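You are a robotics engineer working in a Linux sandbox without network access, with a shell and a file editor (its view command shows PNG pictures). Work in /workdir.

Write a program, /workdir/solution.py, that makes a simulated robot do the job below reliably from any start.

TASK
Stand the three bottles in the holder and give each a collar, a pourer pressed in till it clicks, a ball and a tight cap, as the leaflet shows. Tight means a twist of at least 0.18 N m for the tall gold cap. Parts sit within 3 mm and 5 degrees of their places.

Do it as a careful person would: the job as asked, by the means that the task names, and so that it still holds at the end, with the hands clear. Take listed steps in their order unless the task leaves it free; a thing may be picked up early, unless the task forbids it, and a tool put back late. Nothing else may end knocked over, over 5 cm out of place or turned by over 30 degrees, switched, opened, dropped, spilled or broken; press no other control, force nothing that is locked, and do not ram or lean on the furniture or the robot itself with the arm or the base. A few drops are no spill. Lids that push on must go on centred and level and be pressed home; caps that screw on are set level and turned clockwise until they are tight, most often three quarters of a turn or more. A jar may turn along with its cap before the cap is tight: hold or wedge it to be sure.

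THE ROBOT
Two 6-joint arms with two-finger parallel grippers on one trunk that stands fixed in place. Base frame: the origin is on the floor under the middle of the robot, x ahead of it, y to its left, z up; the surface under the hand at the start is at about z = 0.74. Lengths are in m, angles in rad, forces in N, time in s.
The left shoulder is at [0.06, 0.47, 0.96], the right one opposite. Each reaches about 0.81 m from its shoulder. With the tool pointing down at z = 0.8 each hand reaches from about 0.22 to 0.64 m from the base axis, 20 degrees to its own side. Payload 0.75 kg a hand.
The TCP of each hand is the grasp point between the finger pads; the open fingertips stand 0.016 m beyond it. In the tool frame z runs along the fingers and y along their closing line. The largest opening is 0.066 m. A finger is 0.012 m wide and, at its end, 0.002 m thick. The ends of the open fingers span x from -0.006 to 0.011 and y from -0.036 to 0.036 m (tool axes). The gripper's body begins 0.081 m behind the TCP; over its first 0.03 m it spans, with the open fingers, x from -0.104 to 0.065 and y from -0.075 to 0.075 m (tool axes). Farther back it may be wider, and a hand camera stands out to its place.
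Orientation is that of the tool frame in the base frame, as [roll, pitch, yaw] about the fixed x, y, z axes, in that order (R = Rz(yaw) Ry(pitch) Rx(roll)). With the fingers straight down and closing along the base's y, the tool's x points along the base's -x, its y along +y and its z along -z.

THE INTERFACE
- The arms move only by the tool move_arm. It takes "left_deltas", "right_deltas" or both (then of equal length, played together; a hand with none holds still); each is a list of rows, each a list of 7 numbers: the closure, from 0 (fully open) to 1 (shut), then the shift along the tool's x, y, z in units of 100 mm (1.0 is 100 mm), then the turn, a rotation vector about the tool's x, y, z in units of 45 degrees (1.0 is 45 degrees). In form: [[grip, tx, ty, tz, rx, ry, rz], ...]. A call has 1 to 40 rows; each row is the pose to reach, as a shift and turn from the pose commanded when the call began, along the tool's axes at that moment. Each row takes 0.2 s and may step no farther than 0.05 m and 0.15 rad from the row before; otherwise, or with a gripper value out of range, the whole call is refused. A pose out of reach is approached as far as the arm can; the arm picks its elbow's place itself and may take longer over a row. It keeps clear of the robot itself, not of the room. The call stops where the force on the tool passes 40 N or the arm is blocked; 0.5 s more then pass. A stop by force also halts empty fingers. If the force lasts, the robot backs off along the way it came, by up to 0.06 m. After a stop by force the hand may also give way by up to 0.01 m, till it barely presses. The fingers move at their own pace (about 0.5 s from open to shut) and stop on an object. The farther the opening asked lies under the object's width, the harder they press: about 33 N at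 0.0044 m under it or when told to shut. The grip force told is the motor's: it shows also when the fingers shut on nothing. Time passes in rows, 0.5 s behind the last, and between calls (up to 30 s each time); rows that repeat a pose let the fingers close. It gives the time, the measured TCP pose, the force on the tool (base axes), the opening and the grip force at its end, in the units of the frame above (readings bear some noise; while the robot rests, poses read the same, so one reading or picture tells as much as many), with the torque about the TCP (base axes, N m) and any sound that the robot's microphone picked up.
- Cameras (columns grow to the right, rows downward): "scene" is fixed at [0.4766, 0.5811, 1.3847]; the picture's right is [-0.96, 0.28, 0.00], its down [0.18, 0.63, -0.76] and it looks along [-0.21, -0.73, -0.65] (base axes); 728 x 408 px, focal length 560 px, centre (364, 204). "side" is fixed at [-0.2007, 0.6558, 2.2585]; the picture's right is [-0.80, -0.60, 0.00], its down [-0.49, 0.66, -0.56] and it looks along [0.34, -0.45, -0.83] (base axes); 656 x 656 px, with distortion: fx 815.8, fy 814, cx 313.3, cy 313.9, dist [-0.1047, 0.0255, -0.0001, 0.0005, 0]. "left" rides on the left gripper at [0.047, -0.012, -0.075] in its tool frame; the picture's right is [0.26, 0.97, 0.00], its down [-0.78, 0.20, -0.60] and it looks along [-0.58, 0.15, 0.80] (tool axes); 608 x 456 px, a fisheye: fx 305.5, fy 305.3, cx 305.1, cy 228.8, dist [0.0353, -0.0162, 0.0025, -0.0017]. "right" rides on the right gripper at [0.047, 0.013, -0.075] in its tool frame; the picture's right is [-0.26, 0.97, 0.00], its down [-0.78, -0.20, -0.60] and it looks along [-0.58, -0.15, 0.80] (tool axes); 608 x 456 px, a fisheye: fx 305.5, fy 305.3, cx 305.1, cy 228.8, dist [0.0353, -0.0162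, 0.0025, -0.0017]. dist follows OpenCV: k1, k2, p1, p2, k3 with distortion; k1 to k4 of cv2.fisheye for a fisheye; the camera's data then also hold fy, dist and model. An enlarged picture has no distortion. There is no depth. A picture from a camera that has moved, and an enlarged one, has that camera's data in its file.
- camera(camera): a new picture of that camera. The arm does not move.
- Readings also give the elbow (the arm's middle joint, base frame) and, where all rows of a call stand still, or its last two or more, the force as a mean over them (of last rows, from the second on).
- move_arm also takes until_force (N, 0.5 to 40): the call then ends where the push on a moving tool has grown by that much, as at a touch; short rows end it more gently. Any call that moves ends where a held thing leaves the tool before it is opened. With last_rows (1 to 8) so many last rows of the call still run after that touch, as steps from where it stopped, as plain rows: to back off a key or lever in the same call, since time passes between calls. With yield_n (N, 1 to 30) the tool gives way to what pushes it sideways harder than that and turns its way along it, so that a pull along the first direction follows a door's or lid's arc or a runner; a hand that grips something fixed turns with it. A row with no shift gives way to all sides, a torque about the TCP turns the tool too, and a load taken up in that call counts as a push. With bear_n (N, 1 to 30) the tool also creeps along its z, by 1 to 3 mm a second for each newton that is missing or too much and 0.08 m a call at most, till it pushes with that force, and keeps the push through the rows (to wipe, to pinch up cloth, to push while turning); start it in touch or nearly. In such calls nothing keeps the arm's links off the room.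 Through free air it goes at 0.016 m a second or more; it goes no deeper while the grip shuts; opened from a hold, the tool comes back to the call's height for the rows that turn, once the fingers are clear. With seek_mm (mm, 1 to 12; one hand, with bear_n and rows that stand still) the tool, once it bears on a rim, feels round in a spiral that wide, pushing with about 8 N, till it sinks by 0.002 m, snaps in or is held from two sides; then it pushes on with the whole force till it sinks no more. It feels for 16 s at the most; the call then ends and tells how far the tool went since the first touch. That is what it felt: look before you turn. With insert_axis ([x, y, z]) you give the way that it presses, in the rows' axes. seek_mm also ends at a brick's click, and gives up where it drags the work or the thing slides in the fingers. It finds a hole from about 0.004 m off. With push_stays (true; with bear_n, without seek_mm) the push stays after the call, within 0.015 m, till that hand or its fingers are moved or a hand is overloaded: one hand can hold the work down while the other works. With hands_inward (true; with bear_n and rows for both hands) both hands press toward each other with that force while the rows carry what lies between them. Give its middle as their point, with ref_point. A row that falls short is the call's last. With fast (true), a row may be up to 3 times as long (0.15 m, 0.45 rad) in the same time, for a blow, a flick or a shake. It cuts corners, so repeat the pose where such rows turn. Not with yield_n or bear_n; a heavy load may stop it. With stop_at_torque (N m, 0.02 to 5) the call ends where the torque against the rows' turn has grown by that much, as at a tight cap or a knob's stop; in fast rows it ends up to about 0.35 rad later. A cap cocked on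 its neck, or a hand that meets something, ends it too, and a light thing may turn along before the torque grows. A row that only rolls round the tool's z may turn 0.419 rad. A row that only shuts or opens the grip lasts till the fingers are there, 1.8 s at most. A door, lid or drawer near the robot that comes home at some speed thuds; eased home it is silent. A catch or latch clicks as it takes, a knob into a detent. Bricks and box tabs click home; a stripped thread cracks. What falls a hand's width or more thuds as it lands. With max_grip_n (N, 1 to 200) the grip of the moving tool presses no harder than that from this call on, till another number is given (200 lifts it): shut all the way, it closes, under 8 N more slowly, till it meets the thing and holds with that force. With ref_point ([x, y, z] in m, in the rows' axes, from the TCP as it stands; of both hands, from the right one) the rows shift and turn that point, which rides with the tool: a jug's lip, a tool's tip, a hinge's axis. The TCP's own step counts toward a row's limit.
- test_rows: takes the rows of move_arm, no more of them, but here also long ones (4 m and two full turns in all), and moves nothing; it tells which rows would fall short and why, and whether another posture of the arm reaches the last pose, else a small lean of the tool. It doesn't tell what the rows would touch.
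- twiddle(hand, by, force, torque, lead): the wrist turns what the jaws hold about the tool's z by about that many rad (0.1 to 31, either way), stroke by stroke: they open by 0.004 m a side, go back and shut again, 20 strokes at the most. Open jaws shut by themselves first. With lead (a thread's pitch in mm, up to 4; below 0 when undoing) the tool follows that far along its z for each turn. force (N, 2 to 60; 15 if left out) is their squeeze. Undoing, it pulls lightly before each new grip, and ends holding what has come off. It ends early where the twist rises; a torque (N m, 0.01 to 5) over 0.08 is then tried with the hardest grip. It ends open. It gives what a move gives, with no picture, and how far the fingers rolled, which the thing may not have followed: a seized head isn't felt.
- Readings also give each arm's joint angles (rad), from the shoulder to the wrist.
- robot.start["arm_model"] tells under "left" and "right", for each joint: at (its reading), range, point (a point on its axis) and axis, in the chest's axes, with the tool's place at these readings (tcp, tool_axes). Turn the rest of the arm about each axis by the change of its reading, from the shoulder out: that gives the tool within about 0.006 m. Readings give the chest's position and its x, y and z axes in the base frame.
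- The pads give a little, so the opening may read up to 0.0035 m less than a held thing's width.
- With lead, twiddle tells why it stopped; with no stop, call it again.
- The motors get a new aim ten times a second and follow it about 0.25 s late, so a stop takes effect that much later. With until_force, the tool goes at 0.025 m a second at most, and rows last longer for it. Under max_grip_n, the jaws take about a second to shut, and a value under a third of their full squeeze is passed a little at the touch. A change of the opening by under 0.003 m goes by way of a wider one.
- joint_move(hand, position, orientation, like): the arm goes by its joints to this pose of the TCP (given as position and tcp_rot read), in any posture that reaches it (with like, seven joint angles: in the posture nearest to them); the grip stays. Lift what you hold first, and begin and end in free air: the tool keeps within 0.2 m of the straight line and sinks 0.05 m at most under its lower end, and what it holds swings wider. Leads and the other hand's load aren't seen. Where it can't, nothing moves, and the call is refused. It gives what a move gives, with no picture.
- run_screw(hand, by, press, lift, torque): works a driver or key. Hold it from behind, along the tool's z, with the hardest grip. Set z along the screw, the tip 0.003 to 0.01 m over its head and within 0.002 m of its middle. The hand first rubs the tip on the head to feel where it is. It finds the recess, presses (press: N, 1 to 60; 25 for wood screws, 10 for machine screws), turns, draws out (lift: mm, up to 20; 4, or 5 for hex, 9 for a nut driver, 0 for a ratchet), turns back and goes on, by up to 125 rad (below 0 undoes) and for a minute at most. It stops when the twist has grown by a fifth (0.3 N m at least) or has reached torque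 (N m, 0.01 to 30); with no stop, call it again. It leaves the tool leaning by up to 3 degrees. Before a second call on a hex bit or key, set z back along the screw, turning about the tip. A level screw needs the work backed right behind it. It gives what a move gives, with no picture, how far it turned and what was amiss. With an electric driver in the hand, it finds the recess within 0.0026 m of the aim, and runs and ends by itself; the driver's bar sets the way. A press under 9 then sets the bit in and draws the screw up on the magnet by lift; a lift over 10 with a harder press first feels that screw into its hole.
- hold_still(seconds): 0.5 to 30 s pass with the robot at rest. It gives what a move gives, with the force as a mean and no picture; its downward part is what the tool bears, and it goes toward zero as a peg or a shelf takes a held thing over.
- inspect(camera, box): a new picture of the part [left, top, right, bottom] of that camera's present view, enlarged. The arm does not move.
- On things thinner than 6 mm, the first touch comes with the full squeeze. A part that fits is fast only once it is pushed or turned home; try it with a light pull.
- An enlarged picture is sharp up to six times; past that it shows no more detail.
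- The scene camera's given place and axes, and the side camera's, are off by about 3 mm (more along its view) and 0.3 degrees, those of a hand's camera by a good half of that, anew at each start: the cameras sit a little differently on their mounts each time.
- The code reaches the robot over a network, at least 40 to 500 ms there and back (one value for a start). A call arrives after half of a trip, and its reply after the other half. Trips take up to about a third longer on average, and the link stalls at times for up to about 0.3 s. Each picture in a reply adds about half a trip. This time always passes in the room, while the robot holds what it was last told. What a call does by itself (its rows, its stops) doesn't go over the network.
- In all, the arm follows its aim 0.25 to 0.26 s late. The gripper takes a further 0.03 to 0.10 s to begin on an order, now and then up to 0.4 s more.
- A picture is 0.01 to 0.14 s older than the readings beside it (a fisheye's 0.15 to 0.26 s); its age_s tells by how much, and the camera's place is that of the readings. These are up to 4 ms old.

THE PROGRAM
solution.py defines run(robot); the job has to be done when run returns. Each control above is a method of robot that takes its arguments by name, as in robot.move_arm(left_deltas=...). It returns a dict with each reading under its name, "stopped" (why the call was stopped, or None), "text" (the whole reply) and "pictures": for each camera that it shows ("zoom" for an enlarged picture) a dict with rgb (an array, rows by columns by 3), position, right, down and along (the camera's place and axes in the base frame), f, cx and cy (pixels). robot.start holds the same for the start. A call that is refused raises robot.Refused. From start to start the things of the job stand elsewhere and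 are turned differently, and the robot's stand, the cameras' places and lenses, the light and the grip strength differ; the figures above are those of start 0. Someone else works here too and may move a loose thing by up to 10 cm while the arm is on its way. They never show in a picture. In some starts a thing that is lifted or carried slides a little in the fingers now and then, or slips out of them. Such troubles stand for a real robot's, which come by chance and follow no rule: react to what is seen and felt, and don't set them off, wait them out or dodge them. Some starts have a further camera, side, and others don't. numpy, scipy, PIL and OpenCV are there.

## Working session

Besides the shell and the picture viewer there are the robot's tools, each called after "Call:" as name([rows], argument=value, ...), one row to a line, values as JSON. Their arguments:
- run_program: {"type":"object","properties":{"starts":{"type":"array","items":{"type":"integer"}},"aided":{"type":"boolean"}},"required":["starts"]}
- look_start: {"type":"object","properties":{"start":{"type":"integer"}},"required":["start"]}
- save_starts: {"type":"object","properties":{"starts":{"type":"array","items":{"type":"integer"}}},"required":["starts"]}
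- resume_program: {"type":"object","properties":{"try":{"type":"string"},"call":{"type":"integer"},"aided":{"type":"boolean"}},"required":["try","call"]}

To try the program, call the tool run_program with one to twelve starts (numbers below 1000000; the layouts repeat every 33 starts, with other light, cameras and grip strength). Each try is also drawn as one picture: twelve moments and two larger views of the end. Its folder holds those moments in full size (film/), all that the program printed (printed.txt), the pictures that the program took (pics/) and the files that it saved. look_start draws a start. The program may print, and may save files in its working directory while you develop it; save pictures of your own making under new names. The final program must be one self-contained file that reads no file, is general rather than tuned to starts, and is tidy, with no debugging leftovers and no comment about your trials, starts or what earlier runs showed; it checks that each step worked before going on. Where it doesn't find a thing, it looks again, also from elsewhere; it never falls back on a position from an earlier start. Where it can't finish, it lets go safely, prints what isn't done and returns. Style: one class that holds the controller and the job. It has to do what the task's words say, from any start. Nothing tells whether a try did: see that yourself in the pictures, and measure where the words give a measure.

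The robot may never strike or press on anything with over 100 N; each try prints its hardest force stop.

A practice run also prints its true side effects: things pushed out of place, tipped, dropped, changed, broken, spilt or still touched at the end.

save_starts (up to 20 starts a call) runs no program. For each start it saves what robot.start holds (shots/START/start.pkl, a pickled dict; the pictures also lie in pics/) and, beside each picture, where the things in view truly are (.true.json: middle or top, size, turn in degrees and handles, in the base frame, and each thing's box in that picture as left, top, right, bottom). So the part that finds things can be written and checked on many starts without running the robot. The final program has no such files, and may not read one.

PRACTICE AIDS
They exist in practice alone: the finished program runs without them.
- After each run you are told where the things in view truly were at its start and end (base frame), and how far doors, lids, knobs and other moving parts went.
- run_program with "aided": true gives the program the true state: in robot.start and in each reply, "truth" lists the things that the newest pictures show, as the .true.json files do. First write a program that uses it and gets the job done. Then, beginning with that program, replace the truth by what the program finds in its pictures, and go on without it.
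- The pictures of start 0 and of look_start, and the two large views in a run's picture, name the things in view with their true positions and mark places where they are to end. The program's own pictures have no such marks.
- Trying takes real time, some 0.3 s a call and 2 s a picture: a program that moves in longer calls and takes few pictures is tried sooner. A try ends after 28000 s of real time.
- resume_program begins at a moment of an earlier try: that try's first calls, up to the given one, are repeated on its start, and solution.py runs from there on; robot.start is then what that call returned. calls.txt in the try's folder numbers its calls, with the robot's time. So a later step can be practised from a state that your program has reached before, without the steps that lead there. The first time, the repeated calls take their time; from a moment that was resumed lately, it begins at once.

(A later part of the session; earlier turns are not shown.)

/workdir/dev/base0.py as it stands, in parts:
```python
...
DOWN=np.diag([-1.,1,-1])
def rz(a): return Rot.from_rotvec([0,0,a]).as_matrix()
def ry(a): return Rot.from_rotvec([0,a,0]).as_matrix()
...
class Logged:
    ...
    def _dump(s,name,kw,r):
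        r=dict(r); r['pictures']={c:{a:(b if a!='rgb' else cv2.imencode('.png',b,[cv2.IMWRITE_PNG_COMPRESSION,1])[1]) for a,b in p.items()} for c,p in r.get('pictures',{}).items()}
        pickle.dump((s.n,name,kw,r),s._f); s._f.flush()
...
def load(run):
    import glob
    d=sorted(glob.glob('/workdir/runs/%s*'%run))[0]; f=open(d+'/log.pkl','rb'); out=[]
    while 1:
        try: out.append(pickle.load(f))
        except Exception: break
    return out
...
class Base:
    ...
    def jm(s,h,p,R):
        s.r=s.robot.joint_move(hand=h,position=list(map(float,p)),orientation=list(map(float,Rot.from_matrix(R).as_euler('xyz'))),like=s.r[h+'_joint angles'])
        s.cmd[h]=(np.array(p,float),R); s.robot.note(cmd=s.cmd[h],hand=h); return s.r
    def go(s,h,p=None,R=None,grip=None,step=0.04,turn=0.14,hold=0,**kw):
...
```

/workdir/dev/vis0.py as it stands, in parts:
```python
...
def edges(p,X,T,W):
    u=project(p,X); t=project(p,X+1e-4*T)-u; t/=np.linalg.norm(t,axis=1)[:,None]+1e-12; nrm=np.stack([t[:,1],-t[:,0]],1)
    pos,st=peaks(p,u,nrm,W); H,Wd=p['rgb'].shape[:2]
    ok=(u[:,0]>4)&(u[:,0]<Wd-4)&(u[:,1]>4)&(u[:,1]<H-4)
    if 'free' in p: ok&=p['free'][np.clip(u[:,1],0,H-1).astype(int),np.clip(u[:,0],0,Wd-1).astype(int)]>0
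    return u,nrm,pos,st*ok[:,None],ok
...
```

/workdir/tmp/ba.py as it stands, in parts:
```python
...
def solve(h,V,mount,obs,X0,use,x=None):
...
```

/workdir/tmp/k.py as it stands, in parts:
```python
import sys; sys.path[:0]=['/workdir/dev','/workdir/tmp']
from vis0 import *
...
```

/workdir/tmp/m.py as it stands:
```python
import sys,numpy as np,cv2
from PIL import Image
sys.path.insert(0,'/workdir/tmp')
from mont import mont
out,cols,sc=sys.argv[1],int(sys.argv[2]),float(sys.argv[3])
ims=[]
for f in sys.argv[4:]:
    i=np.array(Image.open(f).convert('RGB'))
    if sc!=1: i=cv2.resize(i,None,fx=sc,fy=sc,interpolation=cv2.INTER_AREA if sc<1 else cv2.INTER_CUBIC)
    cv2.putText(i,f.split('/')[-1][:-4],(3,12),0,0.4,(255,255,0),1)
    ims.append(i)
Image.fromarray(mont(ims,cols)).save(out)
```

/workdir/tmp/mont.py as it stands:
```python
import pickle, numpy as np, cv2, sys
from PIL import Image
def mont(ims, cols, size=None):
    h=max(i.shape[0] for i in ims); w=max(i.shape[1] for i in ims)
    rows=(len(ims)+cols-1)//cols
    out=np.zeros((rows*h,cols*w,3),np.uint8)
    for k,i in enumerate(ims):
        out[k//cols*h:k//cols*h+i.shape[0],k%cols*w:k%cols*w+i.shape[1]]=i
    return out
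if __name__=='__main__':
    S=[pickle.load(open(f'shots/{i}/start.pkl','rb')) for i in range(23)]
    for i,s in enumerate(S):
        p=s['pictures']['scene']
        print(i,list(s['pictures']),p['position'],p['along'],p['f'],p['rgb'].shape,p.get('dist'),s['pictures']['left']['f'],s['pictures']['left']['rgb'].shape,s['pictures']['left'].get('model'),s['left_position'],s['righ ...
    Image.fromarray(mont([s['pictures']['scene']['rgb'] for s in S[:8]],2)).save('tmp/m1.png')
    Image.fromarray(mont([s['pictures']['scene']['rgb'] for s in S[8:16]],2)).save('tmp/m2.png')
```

```bash
mkdir -p /workdir/src; cd /workdir; cat > src/a_head.py <<'E'
"""Stands three bottles in their holder and fits each with a collar, a pourer, a ball and a cap.

Everything is found with the hand cameras, by fitting the known outlines of the parts to the edges in the
pictures. The same sightings calibrate the arms. Lengths are in m, except in the profiles (mm).
"""
from functools import lru_cache
from itertools import product
from types import SimpleNamespace as Record

import cv2
import numpy as np
from scipy.spatial.transform import Rotation

TABLE = 0.74
UP = np.array([0.0, 0.0, 1.0])
EYE = np.eye(3)

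# The arms: link lengths, joint limits and the stiffness of the joints (N m/rad).
SIDE = {'left': -1, 'right': 1}
SHOULDER = {hand: np.array([0.06, -0.47 * side, 0.96]) for hand, side in SIDE.items()}
UPPER_ARM, FOREARM, WRIST, CRANK = 0.305853, 0.3, 0.1998, 0.195953
JOINT_LOW = np.array([-1.6, -1.3, CRANK + 0.28, -2.2, 0.3, -2.95])
JOINT_HIGH = np.array([1.6, 1.18, 2.75, 2.2, 2.13, 2.95])
STIFFNESS = np.array([43.0, 265.0, 227.0, 10.4, 37.1, 10.4])
OPENING = 0.066
PINCH = np.array([0.004, 0.0, 0.012])

# Sections of the round parts, counter-clockwise: radius, height, edge (1 sharp, 0 rounded, -1 not visible).
PROFILES = {
    'ring': (((30, 0, 1), (37, 0, 1), (37, 24, 1), (32.9, 24, 1), (30, 16, 0)),),
    'bottle': (((0, 0, 0), (29.5, 0, 1), (29.5, 108, 0), (21, 118.5, 0), (13.5, 120.8, 1), (0, 120.8, 0)),
               ((9.5, 120.8, -1), (13.5, 120.8, -1), (13.5, 150, 1), (9.5, 150, 1))),
    'collar': (((15.5, 0, -1), (20, 0, 1), (20, 9, 0), (18, 13, 1), (14, 13, 1), (14, 1.5, 0)),),
    'pourer': (((0, 0, 0), (7.65, 0, 1), (9.15, 2.5, 0), (9.15, 12, -1), (13, 12, 1), (13, 14.5, 1),
                (11, 14.5, -1), (11, 27, 1), (8.95, 27, 1), (7.15, 23, 0), (7.15, 14.5, -1), (0, 14.5, 0)),),
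    'cap': (((0, 0, 0), (17.5, 0, 1), (17.5, 36.5, 0), (16.5, 38.5, 1), (0, 38.5, 0)),),
}
RADIUS = {'ring': 0.037, 'bottle': 0.0295, 'collar': 0.02, 'pourer': 0.013, 'ball': 0.0065, 'cap': 0.0175}
HEIGHT = {'ring': 0.024, 'bottle': 0.15, 'collar': 0.013, 'pourer': 0.027, 'ball': 0.013, 'cap': 0.0385}
GRIP_WIDTH = {'bottle': 0.027, 'collar': 0.04, 'pourer': 0.022, 'ball': 0.013, 'cap': 0.035}
GRIP_HEIGHT = {'bottle': 0.131, 'collar': 0.0075, 'pourer': 0.021, 'ball': 0.007, 'cap': 0.02}
PLATE, RING_PITCH = 0.006, 0.092


def spin(axis, angle):
    """Rotation matrices about a coordinate axis, for an angle or an array of angles."""
    cos, sin, j, k = np.cos(angle), np.sin(angle), (axis + 1) % 3, (axis + 2) % 3
    rot = np.zeros(np.shape(angle) + (3, 3))
    rot[..., axis, axis] = 1
    rot[..., j, j], rot[..., j, k], rot[..., k, j], rot[..., k, k] = cos, -sin, sin, cos
    return rot


def rotation(vector):
    return Rotation.from_rotvec(vector).as_matrix()


def rotvec(matrix):
    return Rotation.from_matrix(matrix).as_rotvec()


def length(vectors):
    return np.linalg.norm(vectors, axis=-1)


def unit(vectors):
    return vectors / (length(vectors)[..., None] + 1e-12)


def swing(source, target):
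    """The smallest rotation that takes one unit vector to another."""
    normal = np.cross(source, target) + [1e-9, 0, 0]
    return rotation(normal / length(normal) * np.arctan2(length(normal), source @ target))


def attitude(azimuth, lean):
    """Tool axes with the fingers leaning from straight down towards an azimuth."""
    return spin(2, azimuth) @ spin(1, np.pi - np.asarray(lean))


def forward(hand, joints):
    """TCP position, tool axes and elbow position for joint angles."""
    side, q = SIDE[hand], np.moveaxis(joints, -1, 0)
    waist = spin(2, side * q[0])
    fore = waist @ spin(1, q[1] + q[2])
    tool = fore @ spin(2, side * q[3]) @ spin(1, q[4]) @ spin(2, side * q[5])
    elbow = SHOULDER[hand] + UPPER_ARM * (waist @ spin(1, q[1] + CRANK))[..., 2]
    return elbow + FOREARM * fore[..., 2] + WRIST * tool[..., 2], tool, elbow


def inverse(hand, tcp, tool):
    """Joint angles for tool poses; a pose that is too far away gives a stretched arm."""
    side = SIDE[hand]
    x, y, z = np.moveaxis(tcp - WRIST * tool[..., 2] - SHOULDER[hand], -1, 0)
    cos = (x * x + y * y + z * z - UPPER_ARM ** 2 - FOREARM ** 2) / (2 * UPPER_ARM * FOREARM)
    bend, waist = np.arccos(np.clip(cos, -1, 1)), np.arctan2(y, x)
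    upper = np.arctan2(np.hypot(x, y), z) - np.arctan2(FOREARM * np.sin(bend), UPPER_ARM + FOREARM * np.cos(bend))
    rest = np.swapaxes(spin(2, waist) @ spin(1, upper + bend), -1, -2) @ tool
    return np.stack([side * waist, upper - CRANK, bend + CRANK, side * np.arctan2(rest[..., 1, 2], rest[..., 0, 2]),
                     np.arccos(np.clip(rest[..., 2, 2], -1, 1)),
                     side * np.arctan2(rest[..., 2, 1], -rest[..., 2, 0])], -1)


def misreading(errors, joints):
    """How far the joints truly stand from their readings: six offsets and three terms of sag."""
    q = np.moveaxis(joints, -1, 0)
    hand = np.sin(q[1] + q[2]) * np.cos(q[4]) + np.cos(q[1] + q[2]) * np.cos(q[3]) * np.sin(q[4])
    fore = 0.24 * np.sin(q[1] + q[2]) + 0.05 * hand
    upper, none = 0.43 * np.sin(q[1] + CRANK) + fore, 0 * hand
    return errors[:6] + np.stack([none, errors[6] * upper, errors[7] * fore, none, errors[8] * 0.4 * hand, none], -1)


def mounted(hand, errors, tcp, tool):
    """Position and axes (as rows) of a hand's camera; errors[9:] tell how it sits on its mount."""
    side = SIDE[hand]
    place = np.array([0.0472, 0.0125 * side, -0.0749]) + errors[9:12]
    axes = np.array([[-0.2558 * side, 0.96673, 0], [-0.77565, -0.20524 * side, -0.59686],
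                     [-0.577, -0.15268 * side, 0.80234]]) @ rotation(errors[12:15]).T
    return tcp + tool @ place, axes @ np.swapaxes(tool, -1, -2)


def project(view, points):
    """Pixel coordinates of points in a fisheye picture or an enlarged one."""
    x, y, z = np.moveaxis((points - view.eye) @ view.axes.T, -1, 0)
    if view.fisheye is None:
        scale = 1 / np.maximum(z, 1e-4)
    else:
        radius = np.hypot(x, y) + 1e-12
        angle = np.minimum(np.arctan2(radius, z), 1.5)
        scale = angle * np.polyval([*view.fisheye[::-1], 1], angle ** 2) / radius
    return np.stack([x * scale, y * scale], -1) * view.focal + view.centre


def lookup(image, pixels):
    """Nearest pixel values, with the border repeated outward."""
    return image[np.clip(pixels[..., 1], 0, image.shape[0] - 1).astype(int),
                 np.clip(pixels[..., 0], 0, image.shape[1] - 1).astype(int)]


def finger_points(width, depths):
    """Corners and side middles of both fingers' sections at distances behind their tips (tool frame)."""
    return np.array([(x, side * (width / 2 + y), 0.016 - d) for side in (-1, 1) for d in depths
                     for x in (-0.0008 - 0.346 * d, 0.004, 0.0089 + 0.208 * d)
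                     for y in (0.095 * d, 0.0016 + 0.425 * d)]).reshape(2, -1, 3)


def finger_edges(width):
    """Points and tangents of the finger edges that the hand's camera sees against the background."""
    y = 0.4914 * width
    lines = np.array([[(-0.0008, y, 0.016), (0.0089, y, 0.016)], [(-0.0008, y, 0.016), (-0.0112, y + 0.00286, -0.014)],
                      [(0.0089, y + 0.0019, 0.016), (0.012, y + 0.0083, 0.001)]])
    first, last = np.concatenate([lines, lines * [1, -1, 1]]).swapaxes(0, 1)
    points = np.concatenate([first + share * (last - first) for share in np.linspace(0.1, 0.9, 24)])
    return points, np.tile(unit(last - first), (24, 1))


@lru_cache(None)
def section(profile):
    """The inside of a profile as a picture with five pixels to the mm, and the height of its first row."""
    corners = np.array(profile, float)[:, :2]
    low = corners[:, 1].min() - 1
    solid = np.zeros((int((corners[:, 1].max() - low + 1) * 5), int(corners[:, 0].max() * 5 + 6)), np.uint8)
    cv2.fillPoly(solid, [np.round((corners - [0, low]) * 5).astype(np.int32)], 1)
    return cv2.erode(solid, np.ones((3, 3), np.uint8)), low


def hidden(profile, points, eye):
    """Which points a solid of revolution hides from the eye."""
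    solid, low = section(profile)
    steps = np.linspace(0.1, 1, 50) ** 2 * np.hypot(2 * solid.shape[1], solid.shape[0]) / 5
    rays = points[:, None] * 1e3 + unit(eye - points)[:, None] * steps[:, None]
    cells = np.stack([np.hypot(rays[..., 0], rays[..., 1]), rays[..., 2] - low], -1) * 5 + 0.5
    return lookup(solid, cells).any(1)


def contours(profile, eye, count=96):
    """Points and tangents of the visible rims and flanks of a solid of revolution."""
    corners = np.array(profile, float)[:, :2] / 1e3
    sides = np.roll(corners, -1, 0) - corners
    normals = unit(sides[:, ::-1] * [1, -1])
    away, bearing = np.hypot(*eye[:2]) + 1e-9, np.arctan2(eye[1], eye[0])
    angles = (np.arange(count) + 0.5) * 2 * np.pi / count
    spacing = 2 * np.pi * corners[:, 0].max() / count
    points, tangents = [], []
    for i, (radius, z) in enumerate(corners):
        if radius > 0 and profile[i][2] >= 0:
            below, above = (n[0] * (away * np.cos(angles) - radius) + n[1] * (eye[2] - z) > 0
                            for n in normals[[i - 1, i]])
            turns = spin(2, bearing + angles[below | above if profile[i][2] else below ^ above])
            points.append(turns @ [radius, 0, z])
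            tangents.append(turns[..., 1])
        cos = (radius - normals[i, 1] * (eye[2] - z) / normals[i, 0]) / away if normals[i, 0] > 0.05 else 2
        steps = int(length(sides[i]) / spacing * away / length(eye))
        if abs(cos) < 1 and steps:
            along = np.insert(sides[i], 1, 0)
            flank = [radius, 0, z] + np.outer((np.arange(steps) + 0.5) / steps, along)
            for turn in spin(2, bearing + np.arccos(cos) * np.array([-1, 1])):
                points.append(flank @ turn.T)
                tangents.append(np.tile(turn @ unit(along), (steps, 1)))
    points, tangents = np.concatenate(points), np.concatenate(tangents)
    seen = ~hidden(profile, points, eye)
    return points[seen], tangents[seen]


def outline(kind, eye):
    """Points and tangents of the edges that a part shows to an eye, all in the frame of the part's foot."""
    if kind == 'fingers':
        return finger_edges(OPENING)
    if kind == 'ball':
        turns = swing(UP, unit(eye - RADIUS[kind] * UP)) @ spin(2, np.arange(48) * np.pi / 24)
        return RADIUS[kind] * (turns[..., 0] + UP), turns[..., 1]
    return tuple(map(np.concatenate, zip(*(contours(profile, eye) for profile in PROFILES[kind]))))


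def edge_peaks(view, pixels, normals, reach):
    """Offsets and strengths (0 to 1) of the picture's edges along lines through the given pixels."""
    steps = np.arange(-reach - 1, reach + 1.01, 0.5)
    lines = pixels[:, None] + steps[:, None] * normals[:, None] - 0.5
    across = (normals[:, ::-1] * [-1, 1])[:, None]
    colours = np.mean([cv2.remap(view.image, (lines + shift * across).astype(np.float32), None, cv2.INTER_CUBIC,
                                 borderMode=cv2.BORDER_REPLICATE) for shift in (-1.3, 0, 1.3)], 0)
    slope = length(colours[:, 2:] - colours[:, :-2])
    before, here, after = slope[:, :-2], slope[:, 1:-1], slope[:, 2:]
    peak = (here > before) & (here >= after)
    offsets = steps[2:-2] + peak * 0.25 * (before - after) / np.minimum(before - 2 * here + after, -1e-6)
    return offsets, peak * here ** 2 / (here ** 2 + 9)


def fit(view, kind, foot, axes=EYE, shift=(0.02, 0.02, 0.02), tilt=0.1, widths=(8, 4, 2, 1.2)):
    """Pulls a part's outline onto the picture's edges; shift and tilt tell how unsure the first guess is."""
    prior = np.diag(np.r_[shift, tilt, tilt, tilt] ** -2.0)
    moved = np.zeros(6)
    for width in widths:
        points, tangents = outline(kind, (view.eye - foot) @ axes)
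        arms = points @ axes.T
        pixels = project(view, foot + arms)
        flow = np.stack([project(view, foot + arms + 1e-5 * step) - pixels for step in EYE], 1) * 1e5
        normals = unit(np.einsum('ni,nij->nj', tangents @ axes.T, flow))[:, ::-1] * [1, -1]
        slopes = np.einsum('nij,nj->ni', flow, normals)
        pivot = axes[:, 2] * GRIP_HEIGHT.get(kind, 0)
        slopes = np.hstack([slopes, np.cross(arms - pivot, slopes)])
        offsets, strengths = edge_peaks(view, pixels, normals, 2.5 * width)
        visible = lookup(view.free, pixels) > 0
        step = np.zeros(6)
        for spread in width * np.linspace(1, 0.55, 8):
            votes = strengths * np.exp(-0.5 * ((offsets - (slopes @ step)[:, None]) / spread) ** 2)
            weights, targets = votes.max(1) * visible, offsets[np.arange(len(votes)), votes.argmax(1)]
            weighted = slopes.T * weights / (1 + spread ** 2)
            step = np.linalg.solve(weighted @ slopes + prior, weighted @ targets - prior @ moved)
        turn = rotation(step[3:])
        foot, axes, moved = foot + step[:3] + pivot - turn @ pivot, turn @ axes, moved + step
    return Record(kind=kind, foot=foot, axis=axes[:, 2], score=weights.sum() / max(visible.sum(), 1),
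                  share=visible.mean(), doubt=np.linalg.inv(weighted @ slopes + prior),
                  pixels=pixels + normals * (slopes @ step)[:, None], weights=weights)


def grain(image):
    """Edge directions as complex numbers with doubled angle, of length 1 at strong edges."""
    across, down = cv2.Sobel(image, -1, 1, 0) / 8, cv2.Sobel(image, -1, 0, 1) / 8
    return ((across + 1j * down) ** 2).sum(2) / ((across ** 2 + down ** 2).sum(2) + 16)


def slide(view, kind, foot, axes, reach):
    """Moves a part across the line of sight, by up to reach, to where its outline matches the picture best."""
    middle = foot + axes[:, 2] * 0.8 * HEIGHT[kind]
    plane = swing(UP, unit(middle - view.eye))[:, :2].T
    flow = (project(view, middle + 1e-3 * plane) - project(view, middle)) * 1e3
    shrink = max(1, int(length(flow).mean() * 0.0006))
    steps = int(reach * length(flow).mean() / shrink) + 1
    field = grain(cv2.resize(view.image, None, fx=1 / shrink, fy=1 / shrink, interpolation=cv2.INTER_AREA))
    rows, columns = field.shape
    field = np.pad(field * cv2.resize(view.free, (columns, rows)), 2 * steps)
    points, tangents = outline(kind, (view.eye - foot) @ axes)
    pixels = project(view, foot + points @ axes.T)
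    courses = unit(project(view, foot + (points + 1e-4 * tangents) @ axes.T) - pixels) @ [1, -1j]
    score = np.zeros((2 * steps + 1, 2 * steps + 1))
    for (x, y), course in zip(np.floor(pixels / shrink).astype(int) + steps, courses):
        if 0 <= x < columns + 2 * steps and 0 <= y < rows + 2 * steps:
            score -= (field[y:y + 2 * steps + 1, x:x + 2 * steps + 1] * course ** 2).real
    best = np.array(np.unravel_index(score.argmax(), score.shape)[::-1])
    return foot + np.linalg.solve(flow.T, (best - steps) * shrink) @ plane
E
cat > tmp/hs.py <<'E'
import sys; sys.path[:0]=['/workdir/dev','/workdir/tmp']
from base0 import *
from mont import mont
from PIL import Image
ims=[]
for i in range(0,12):
    st=pickle.load(open(f'shots/{i}/start.pkl','rb')); im=cv2.resize(st['pictures']['right']['rgb'],None,fx=.65,fy=.65,interpolation=cv2.INTER_AREA); cv2.putText(im,str(i),(3,15),0,.5,(255,255,0)); ims.append(im)
Image.fromarray(mont(ims,4)).save('tmp/m1.png')
for i in range(0,23,3):
    st=pickle.load(open(f'shots/{i}/start.pkl','rb')); print(st['left_position'],st['right_position'],st['right_tcp_rot'])
E
python tmp/hs.py
```

```text
[0.3425, 0.0912, 1.0407] [0.3146, -0.1627, 1.0445] [-3.135, -0.007, -3.141]
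[0.346, 0.0765, 1.0011] [0.346, -0.2358, 1.0513] [-3.134, -0.007, 3.14]
[0.2873, 0.0397, 1.0423] [0.4128, -0.3741, 1.0538] [-3.138, -0.007, -3.14]
[0.3183, 0.1554, 1.0539] [0.3389, -0.1039, 1.0322] [-3.131, -0.007, 3.141]
[0.2783, 0.0815, 1.0615] [0.3145, -0.1631, 1.0881] [-3.135, -0.007, 3.141]
[0.2674, 0.1129, 1.0682] [0.3196, -0.1528, 1.046] [-3.131, -0.006, -3.141]
[0.3539, 0.0005, 0.986] [0.3522, -0.3664, 1.0585] [3.141, -0.007, -3.14]
[0.2642, 0.1197, 1.0855] [0.2725, -0.0986, 1.0668] [-3.131, -0.003, -3.14]
```

View /workdir/tmp/m1.png

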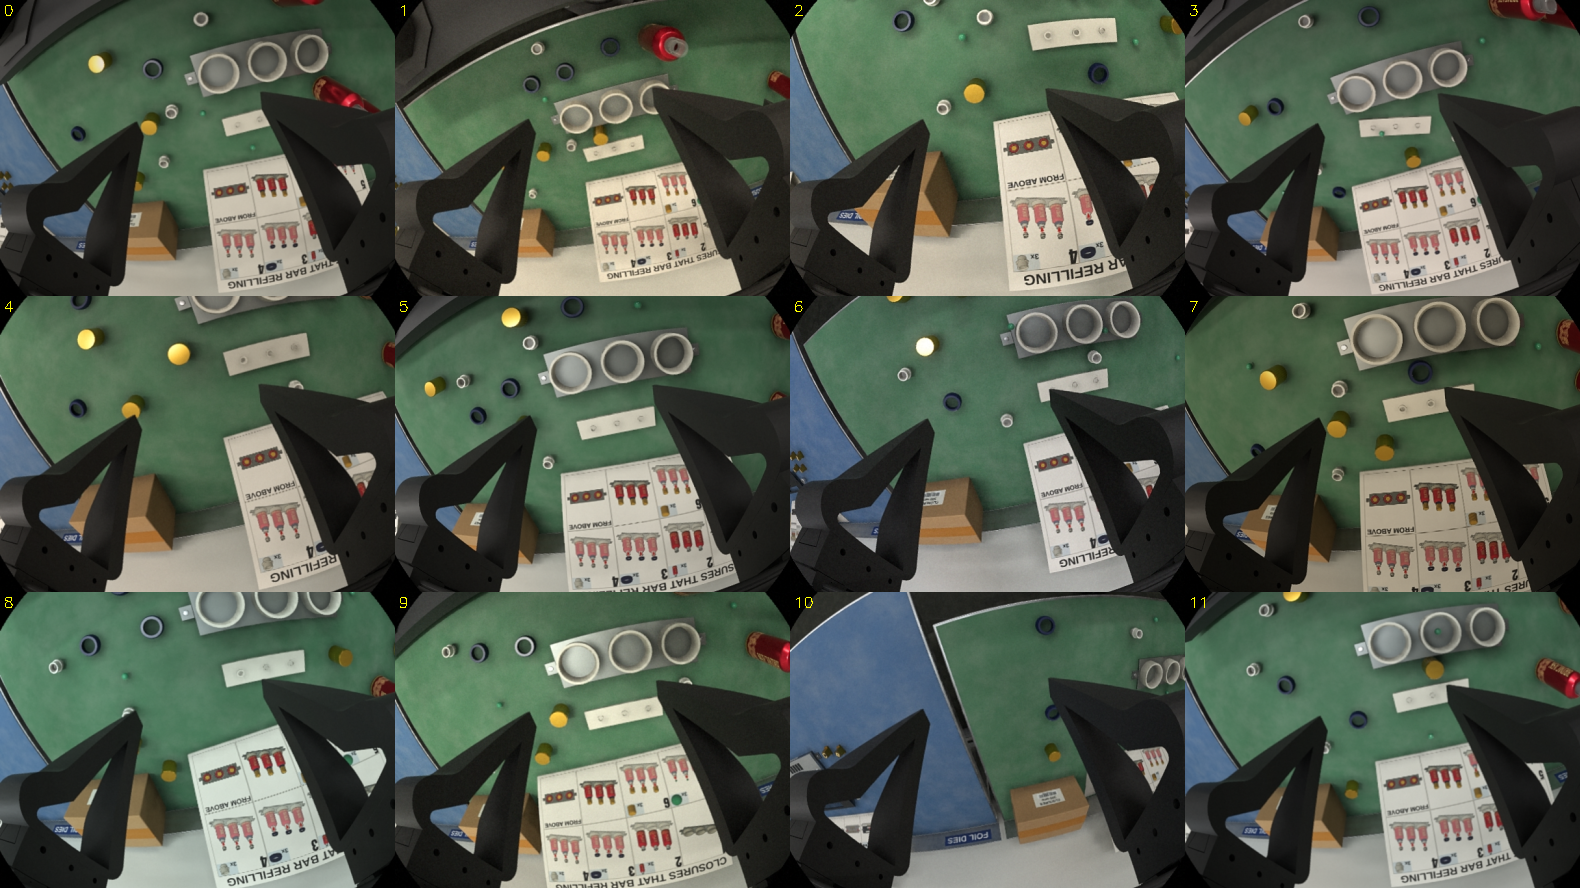

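```bash
cd /workdir; cat dev/base0.py - > solution.py <<'E'
def run(robot):
    b=Base(robot)
    for h,s in(('left',-1),('right',1)): b.jm(h,[0.28,-0.55*s,1.10],DOWN)
    for h,s in(('right',1),('left',-1)):
        for x,y,z,az,lean in((.36,-.48,1.03,0,-.35),(.36,-.15,1.03,0,-.35),(.40,-.08,1.0,-1.2,-.3),(.52,-.2,1.02,-2.0,-.45),(.50,-.45,1.02,1.6,-.3)):
            b.jm(h,[x,y*s,z],rz(az*s)@ry(np.pi-lean)); b.go(h,hold=1); b.robot.camera(camera=h)
        b.jm(h,[0.28,-0.55*s,1.10],DOWN)
E
```

```text
(no output)
```

Call:
run_program(starts=[0,2,3,6,10,12])

```text
start 0: the program ran to its end; ended at 45 s after 34 calls; force stops 0; side effects: none; picture: runs/010_start0/film.png
truly, at the start (base frame, m): small red bottle middle [0.509, 0.172, 0.815], turned -25.0 degrees; neck collar middle [0.317, -0.258, 0.746], turned -42.0 degrees; valve ball middle [0.437, -0.194, 0.746], turned -162.0 degrees; small red bottle middle [0.238, 0.017, 0.815], turned -108.0 degrees; neck collar middle [0.39, -0.504, 0.746], turned -143.0 degrees; valve ball middle [0.515, 0.039, 0.746], turned 129.0 degrees; small red bottle middle [0.447, 0.079, 0.815], turned 71.0 degrees; neck collar middle [0.45, -0.406, 0.746], turned 27.0 degrees; valve ball middle [0.553, -0.107, 0.746], turned -100.0 degrees; pourer middle [0.257, -0.144, 0.753], turned 143.0 degrees; tall gold cap middle [0.565, -0.413, 0.759], turned 127.0 degrees; pourer middle [0.525, -0.317, 0.753], turned -3.0 degrees; tall gold cap middle [0.42, -0.304, 0.759], turned -87.0 degrees; pourer middle [0.409, -0.252, 0.753], turned -12.0 degrees; tall gold cap middle [0.263, -0.347, 0.759], turned 118.0 degrees; ball rest middle [0.485, -0.08, 0.744], turned -90.0 degrees
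truly, at the end (base frame, m): small red bottle middle [0.509, 0.172, 0.815], turned -25.0 degrees; neck collar middle [0.317, -0.258, 0.746], turned -42.0 degrees; valve ball middle [0.437, -0.194, 0.746], turned -162.0 degrees; small red bottle middle [0.238, 0.017, 0.815], turned -108.0 degrees; neck collar middle [0.39, -0.504, 0.746], turned -143.0 degrees; valve ball middle [0.515, 0.039, 0.746], turned 129.0 degrees; small red bottle middle [0.447, 0.079, 0.815], turned 71.0 degrees; neck collar middle [0.45, -0.406, 0.746], turned 27.0 degrees; valve ball middle [0.553, -0.107, 0.746], turned -100.0 degrees; pourer middle [0.257, -0.144, 0.753], turned 143.0 degrees; tall gold cap middle [0.565, -0.413, 0.759], turned 127.0 degrees; pourer middle [0.525, -0.317, 0.753], turned -3.0 degrees; tall gold cap middle [0.42, -0.304, 0.759], turned -87.0 degrees; pourer middle [0.409, -0.252, 0.753], turned -12.0 degrees; tall gold cap middle [0.263, -0.347, 0.759], turned 118.0 degrees

start 2: the program ran to its end; ended at 44 s after 34 calls; force stops 0; side effects: none; picture: runs/010_start2/film.png
truly, at the start (base frame, m): small red bottle middle [0.259, 0.01, 0.815], turned 25.0 degrees; neck collar middle [0.514, -0.193, 0.746], turned 164.0 degrees; valve ball middle [0.372, -0.227, 0.746], turned -39.0 degrees; small red bottle middle [0.52, 0.094, 0.815], turned -154.0 degrees; neck collar middle [0.345, -0.511, 0.746], turned 42.0 degrees; valve ball middle [0.458, -0.109, 0.746], turned -171.0 degrees; small red bottle middle [0.252, 0.133, 0.815], turned 22.0 degrees; neck collar middle [0.22, -0.605, 0.746], turned -107.0 degrees; valve ball middle [0.409, -0.419, 0.746], turned -154.0 degrees; pourer middle [0.329, -0.447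, 0.753], turned 96.0 degrees; tall gold cap middle [0.418, -0.019, 0.759], turned -46.0 degrees; pourer middle [0.386, -0.374, 0.753], turned 45.0 degrees; tall gold cap middle [0.503, -0.42, 0.759], turned 78.0 degrees; pourer middle [0.52, -0.486, 0.753], turned -166.0 degrees; tall gold cap middle [0.268, -0.401, 0.759], turned 84.0 degrees; ball rest middle [0.435, -0.23, 0.744], turned -90.0 degrees
truly, at the end (base frame, m): small red bottle middle [0.259, 0.01, 0.815], turned 25.0 degrees; neck collar middle [0.514, -0.193, 0.746], turned 164.0 degrees; valve ball middle [0.372, -0.227, 0.746], turned -39.0 degrees; small red bottle middle [0.52, 0.094, 0.815], turned -154.0 degrees; neck collar middle [0.345, -0.511, 0.746], turned 42.0 degrees; valve ball middle [0.458, -0.109, 0.746], turned -171.0 degrees; small red bottle middle [0.252, 0.133, 0.815], turned 22.0 degrees; neck collar middle [0.22, -0.605, 0.746], turned -107.0 degrees; valve ball middle [0.409, -0.419, 0.746], turned -154.0 degrees; pourer middle [0.329, -0.447, 0.753], turned 96.0 degrees; tall gold cap middle [0.418, -0.019, 0.759], turned -46.0 degrees; pourer middle [0.386, -0.374, 0.753], turned 45.0 degrees; tall gold cap middle [0.503, -0.42, 0.759], turned 78.0 degrees; pourer middle [0.52, -0.486, 0.753], turned -166.0 degrees; tall gold cap middle [0.268, -0.401, 0.759], turned 84.0 degrees

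start 3: the program ran to its end; ended at 44 s after 34 calls; force stops 0; side effects: none; picture: runs/010_start3/film.png
truly, at the start (base frame, m): small red bottle middle [0.3, 0.038, 0.815], turned -28.0 degrees; neck collar middle [0.279, -0.224, 0.746], turned -125.0 degrees; valve ball middle [0.52, -0.274, 0.752], turned 111.0 degrees; small red bottle middle [0.318, 0.164, 0.815], turned -108.0 degrees; neck collar middle [0.378, -0.48, 0.746], turned 6.0 degrees; valve ball middle [0.373, -0.02, 0.746], turned 74.0 degrees; small red bottle middle [0.554, -0.033, 0.815], turned 26.0 degrees; neck collar middle [0.675, -0.452, 0.746], turned -129.0 degrees; valve ball middle [0.627, -0.624, 0.746], turned -84.0 degrees; pourer middle [0.583, -0.106, 0.753], turned 6.0 degrees; tall gold cap middle [0.508, -0.453, 0.759], turned 3.0 degrees; pourer middle [0.245, -0.331, 0.753], turned -171.0 degrees; tall gold cap middle [0.602, -0.222, 0.759], turned 120.0 degrees; pourer middle [0.566, -0.46, 0.753], turned -79.0 degrees; tall gold cap middle [0.366, -0.549, 0.759], turned -28.0 degrees; ball rest middle [0.516, -0.241, 0.744], turned -104.0 degrees
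truly, at the end (base frame, m): small red bottle middle [0.3, 0.038, 0.815], turned -28.0 degrees; neck collar middle [0.279, -0.224, 0.746], turned -125.0 degrees; valve ball middle [0.52, -0.274, 0.752], turned 111.0 degrees; small red bottle middle [0.318, 0.164, 0.815], turned -108.0 degrees; neck collar middle [0.378, -0.48, 0.746], turned 6.0 degrees; valve ball middle [0.373, -0.02, 0.746], turned 74.0 degrees; small red bottle middle [0.554, -0.033, 0.815], turned 26.0 degrees; neck collar middle [0.675, -0.452, 0.746], turned -129.0 degrees; valve ball middle [0.627, -0.624, 0.746], turned -84.0 degrees; pourer middle [0.583, -0.106, 0.753], turned 6.0 degrees; tall gold cap middle [0.508, -0.453, 0.759], turned 3.0 degrees; pourer middle [0.245, -0.331, 0.753], turned -171.0 degrees; tall gold cap middle [0.602, -0.222, 0.759], turned 120.0 degrees; pourer middle [0.566, -0.46, 0.753], turned -79.0 degrees; tall gold cap middle [0.366, -0.549, 0.759], turned -28.0 degrees

start 6: the program ran to its end; ended at 51 s after 34 calls; force stops 0; side effects: none; picture: runs/010_start6/film.png
truly, at the start (base frame, m): small red bottle middle [0.306, 0.024, 0.815], turned -167.0 degrees; neck collar middle [0.249, -0.154, 0.746], turned 99.0 degrees; valve ball middle [0.512, 0.074, 0.746], turned 61.0 degrees; small red bottle middle [0.257, 0.116, 0.815], turned 94.0 degrees; neck collar middle [0.317, -0.243, 0.746], turned -121.0 degrees; valve ball middle [0.43, -0.151, 0.752], turned -76.0 degrees; small red bottle middle [0.595, 0.175, 0.815], turned 13.0 degrees; neck collar middle [0.501, -0.491, 0.746], turned 126.0 degrees; valve ball middle [0.389, -0.332, 0.752], turned -7.0 degrees; pourer middle [0.573, -0.391, 0.753],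 turned -156.0 degrees; tall gold cap middle [0.293, -0.395, 0.759], turned 88.0 degrees; pourer middle [0.406, -0.557, 0.753], turned 177.0 degrees; tall gold cap middle [0.372, -0.486, 0.759], turned 133.0 degrees; pourer middle [0.48, -0.184, 0.753], turned 27.0 degrees; tall gold cap middle [0.255, -0.5, 0.759], turned -12.0 degrees; ball rest middle [0.535, -0.23, 0.744], turned -90.0 degrees
truly, at the end (base frame, m): small red bottle middle [0.306, 0.024, 0.815], turned -167.0 degrees; neck collar middle [0.249, -0.154, 0.746], turned 99.0 degrees; valve ball middle [0.512, 0.074, 0.746], turned 61.0 degrees; small red bottle middle [0.257, 0.116, 0.815], turned 94.0 degrees; neck collar middle [0.317, -0.243, 0.746], turned -121.0 degrees; small red bottle middle [0.595, 0.175, 0.815], turned 13.0 degrees; neck collar middle [0.501, -0.491, 0.746], turned 126.0 degrees; valve ball middle [0.389, -0.332, 0.752], turned -7.0 degrees; pourer middle [0.573, -0.391, 0.753], turned -156.0 degrees; tall gold cap middle [0.293, -0.395, 0.759], turned 88.0 degrees; pourer middle [0.406, -0.557, 0.753], turned 177.0 degrees; tall gold cap middle [0.372, -0.486, 0.759], turned 133.0 degrees; pourer middle [0.48, -0.184, 0.753], turned 27.0 degrees; tall gold cap middle [0.255, -0.5, 0.759], turned -12.0 degrees

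start 10: the program ran to its end; ended at 49 s after 34 calls; force stops 0; side effects: none; picture: runs/010_start10/film.png
truly, at the start (base frame, m): small red bottle middle [0.352, 0.245, 0.815], turned -29.0 degrees; neck collar middle [0.306, -0.593, 0.746], turned 108.0 degrees; valve ball middle [0.498, 0.051, 0.746], turned 80.0 degrees; small red bottle middle [0.351, 0.098, 0.815], turned -109.0 degrees; neck collar middle [0.514, -0.6, 0.746], turned 58.0 degrees; valve ball middle [0.309, -0.271, 0.746], turned -138.0 degrees; small red bottle middle [0.534, 0.144, 0.815], turned 23.0 degrees; neck collar middle [0.658, -0.382, 0.746], turned 138.0 degrees; valve ball middle [0.539, -0.186, 0.746], turned -93.0 degrees; pourer middle [0.571, -0.402, 0.753], turned 69.0 degrees; tall gold cap middle [0.628, -0.613, 0.759], turned -90.0 degrees; pourer middle [0.343, -0.358, 0.753], turned -155.0 degrees; tall gold cap middle [0.671, -0.266, 0.759], turned -172.0 degrees; pourer middle [0.54, -0.472, 0.753], turned -129.0 degrees; tall gold cap middle [0.662, -0.445, 0.759], turned -179.0 degrees
truly, at the end (base frame, m): small red bottle middle [0.352, 0.245, 0.815], turned -29.0 degrees; neck collar middle [0.306, -0.593, 0.746], turned 108.0 degrees; valve ball middle [0.498, 0.051, 0.746], turned 80.0 degrees; small red bottle middle [0.351, 0.098, 0.815], turned -109.0 degrees; neck collar middle [0.514, -0.6, 0.746], turned 58.0 degrees; valve ball middle [0.309, -0.271, 0.746], turned -138.0 degrees; small red bottle middle [0.534, 0.144, 0.815], turned 23.0 degrees; neck collar middle [0.658, -0.382, 0.746], turned 138.0 degrees; valve ball middle [0.539, -0.186, 0.746], turned -93.0 degrees; pourer middle [0.571, -0.402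, 0.753], turned 69.0 degrees; tall gold cap middle [0.628, -0.613, 0.759], turned -90.0 degrees; pourer middle [0.343, -0.358, 0.753], turned -155.0 degrees; tall gold cap middle [0.671, -0.266, 0.759], turned -172.0 degrees; pourer middle [0.54, -0.472, 0.753], turned -129.0 degrees; tall gold cap middle [0.662, -0.445, 0.759], turned -179.0 degrees

start 12: the program ran to its end; ended at 52 s after 34 calls; force stops 0; side effects: none; picture: runs/010_start12/film.png
truly, at the start (base frame, m): small red bottle middle [0.275, 0.126, 0.815], turned 104.0 degrees; neck collar middle [0.215, -0.479, 0.746], turned -107.0 degrees; valve ball middle [0.373, -0.058, 0.752], turned 41.0 degrees; small red bottle middle [0.399, 0.151, 0.815], turned 162.0 degrees; neck collar middle [0.301, -0.353, 0.746], turned 22.0 degrees; valve ball middle [0.549, -0.227, 0.746], turned -70.0 degrees; small red bottle middle [0.229, 0.293, 0.815], turned 151.0 degrees; neck collar middle [0.421, -0.409, 0.746], turned 109.0 degrees; valve ball middle [0.428, -0.12, 0.746], turned -153.0 degrees; pourer middle [0.227, -0.142, 0.753], turned 162.0 degrees; tall gold cap middle [0.275, -0.267, 0.759], turned -136.0 degrees; pourer middle [0.569, -0.067, 0.753], turned 81.0 degrees; tall gold cap middle [0.636, -0.384, 0.759], turned 144.0 degrees; pourer middle [0.483, -0.282, 0.753], turned 95.0 degrees; tall gold cap middle [0.367, -0.326, 0.759], turned 147.0 degrees; ball rest middle [0.485, -0.13, 0.744], turned -90.0 degrees
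truly, at the end (base frame, m): small red bottle middle [0.275, 0.126, 0.815], turned 104.0 degrees; neck collar middle [0.215, -0.479, 0.746], turned -107.0 degrees; valve ball middle [0.373, -0.058, 0.752], turned 41.0 degrees; small red bottle middle [0.399, 0.151, 0.815], turned 162.0 degrees; neck collar middle [0.301, -0.353, 0.746], turned 22.0 degrees; valve ball middle [0.549, -0.227, 0.746], turned -70.0 degrees; small red bottle middle [0.229, 0.293, 0.815], turned 151.0 degrees; neck collar middle [0.421, -0.409, 0.746], turned 109.0 degrees; valve ball middle [0.428, -0.12, 0.746], turned -153.0 degrees; pourer middle [0.227, -0.142, 0.753], turned 162.0 degrees; tall gold cap middle [0.275, -0.267, 0.759], turned -136.0 degrees; pourer middle [0.569, -0.067, 0.753], turned 81.0 degrees; tall gold cap middle [0.636, -0.384, 0.759], turned 144.0 degrees; pourer middle [0.483, -0.282, 0.753], turned 95.0 degrees; tall gold cap middle [0.367, -0.326, 0.759], turned 147.0 degrees
```

```bash
cd /workdir; ls runs/010_start3/pics/*.png | tr '\n' ' '; python tmp/m.py tmp/m1.png 3 0.85 $(ls runs/010_start3/pics/*.png | grep -v 000_ | head -9)
```

```text
runs/010_start3/pics/000_left.png runs/010_start3/pics/000_right.png runs/010_start3/pics/000_scene.png runs/010_start3/pics/000_side.png runs/010_start3/pics/006_right.png runs/010_start3/pics/009_right.png runs/010_start3/pics/013_right.png runs/010_start3/pics/016_right.png runs/010_start3/pics/020_right.png runs/010_start3/pics/025_left.png runs/010_start3/pics/028_left.png runs/010_start3/pics/032_left.png runs/010_start3/pics/035_left.png runs/010_start3/pics/039_left.png 
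```

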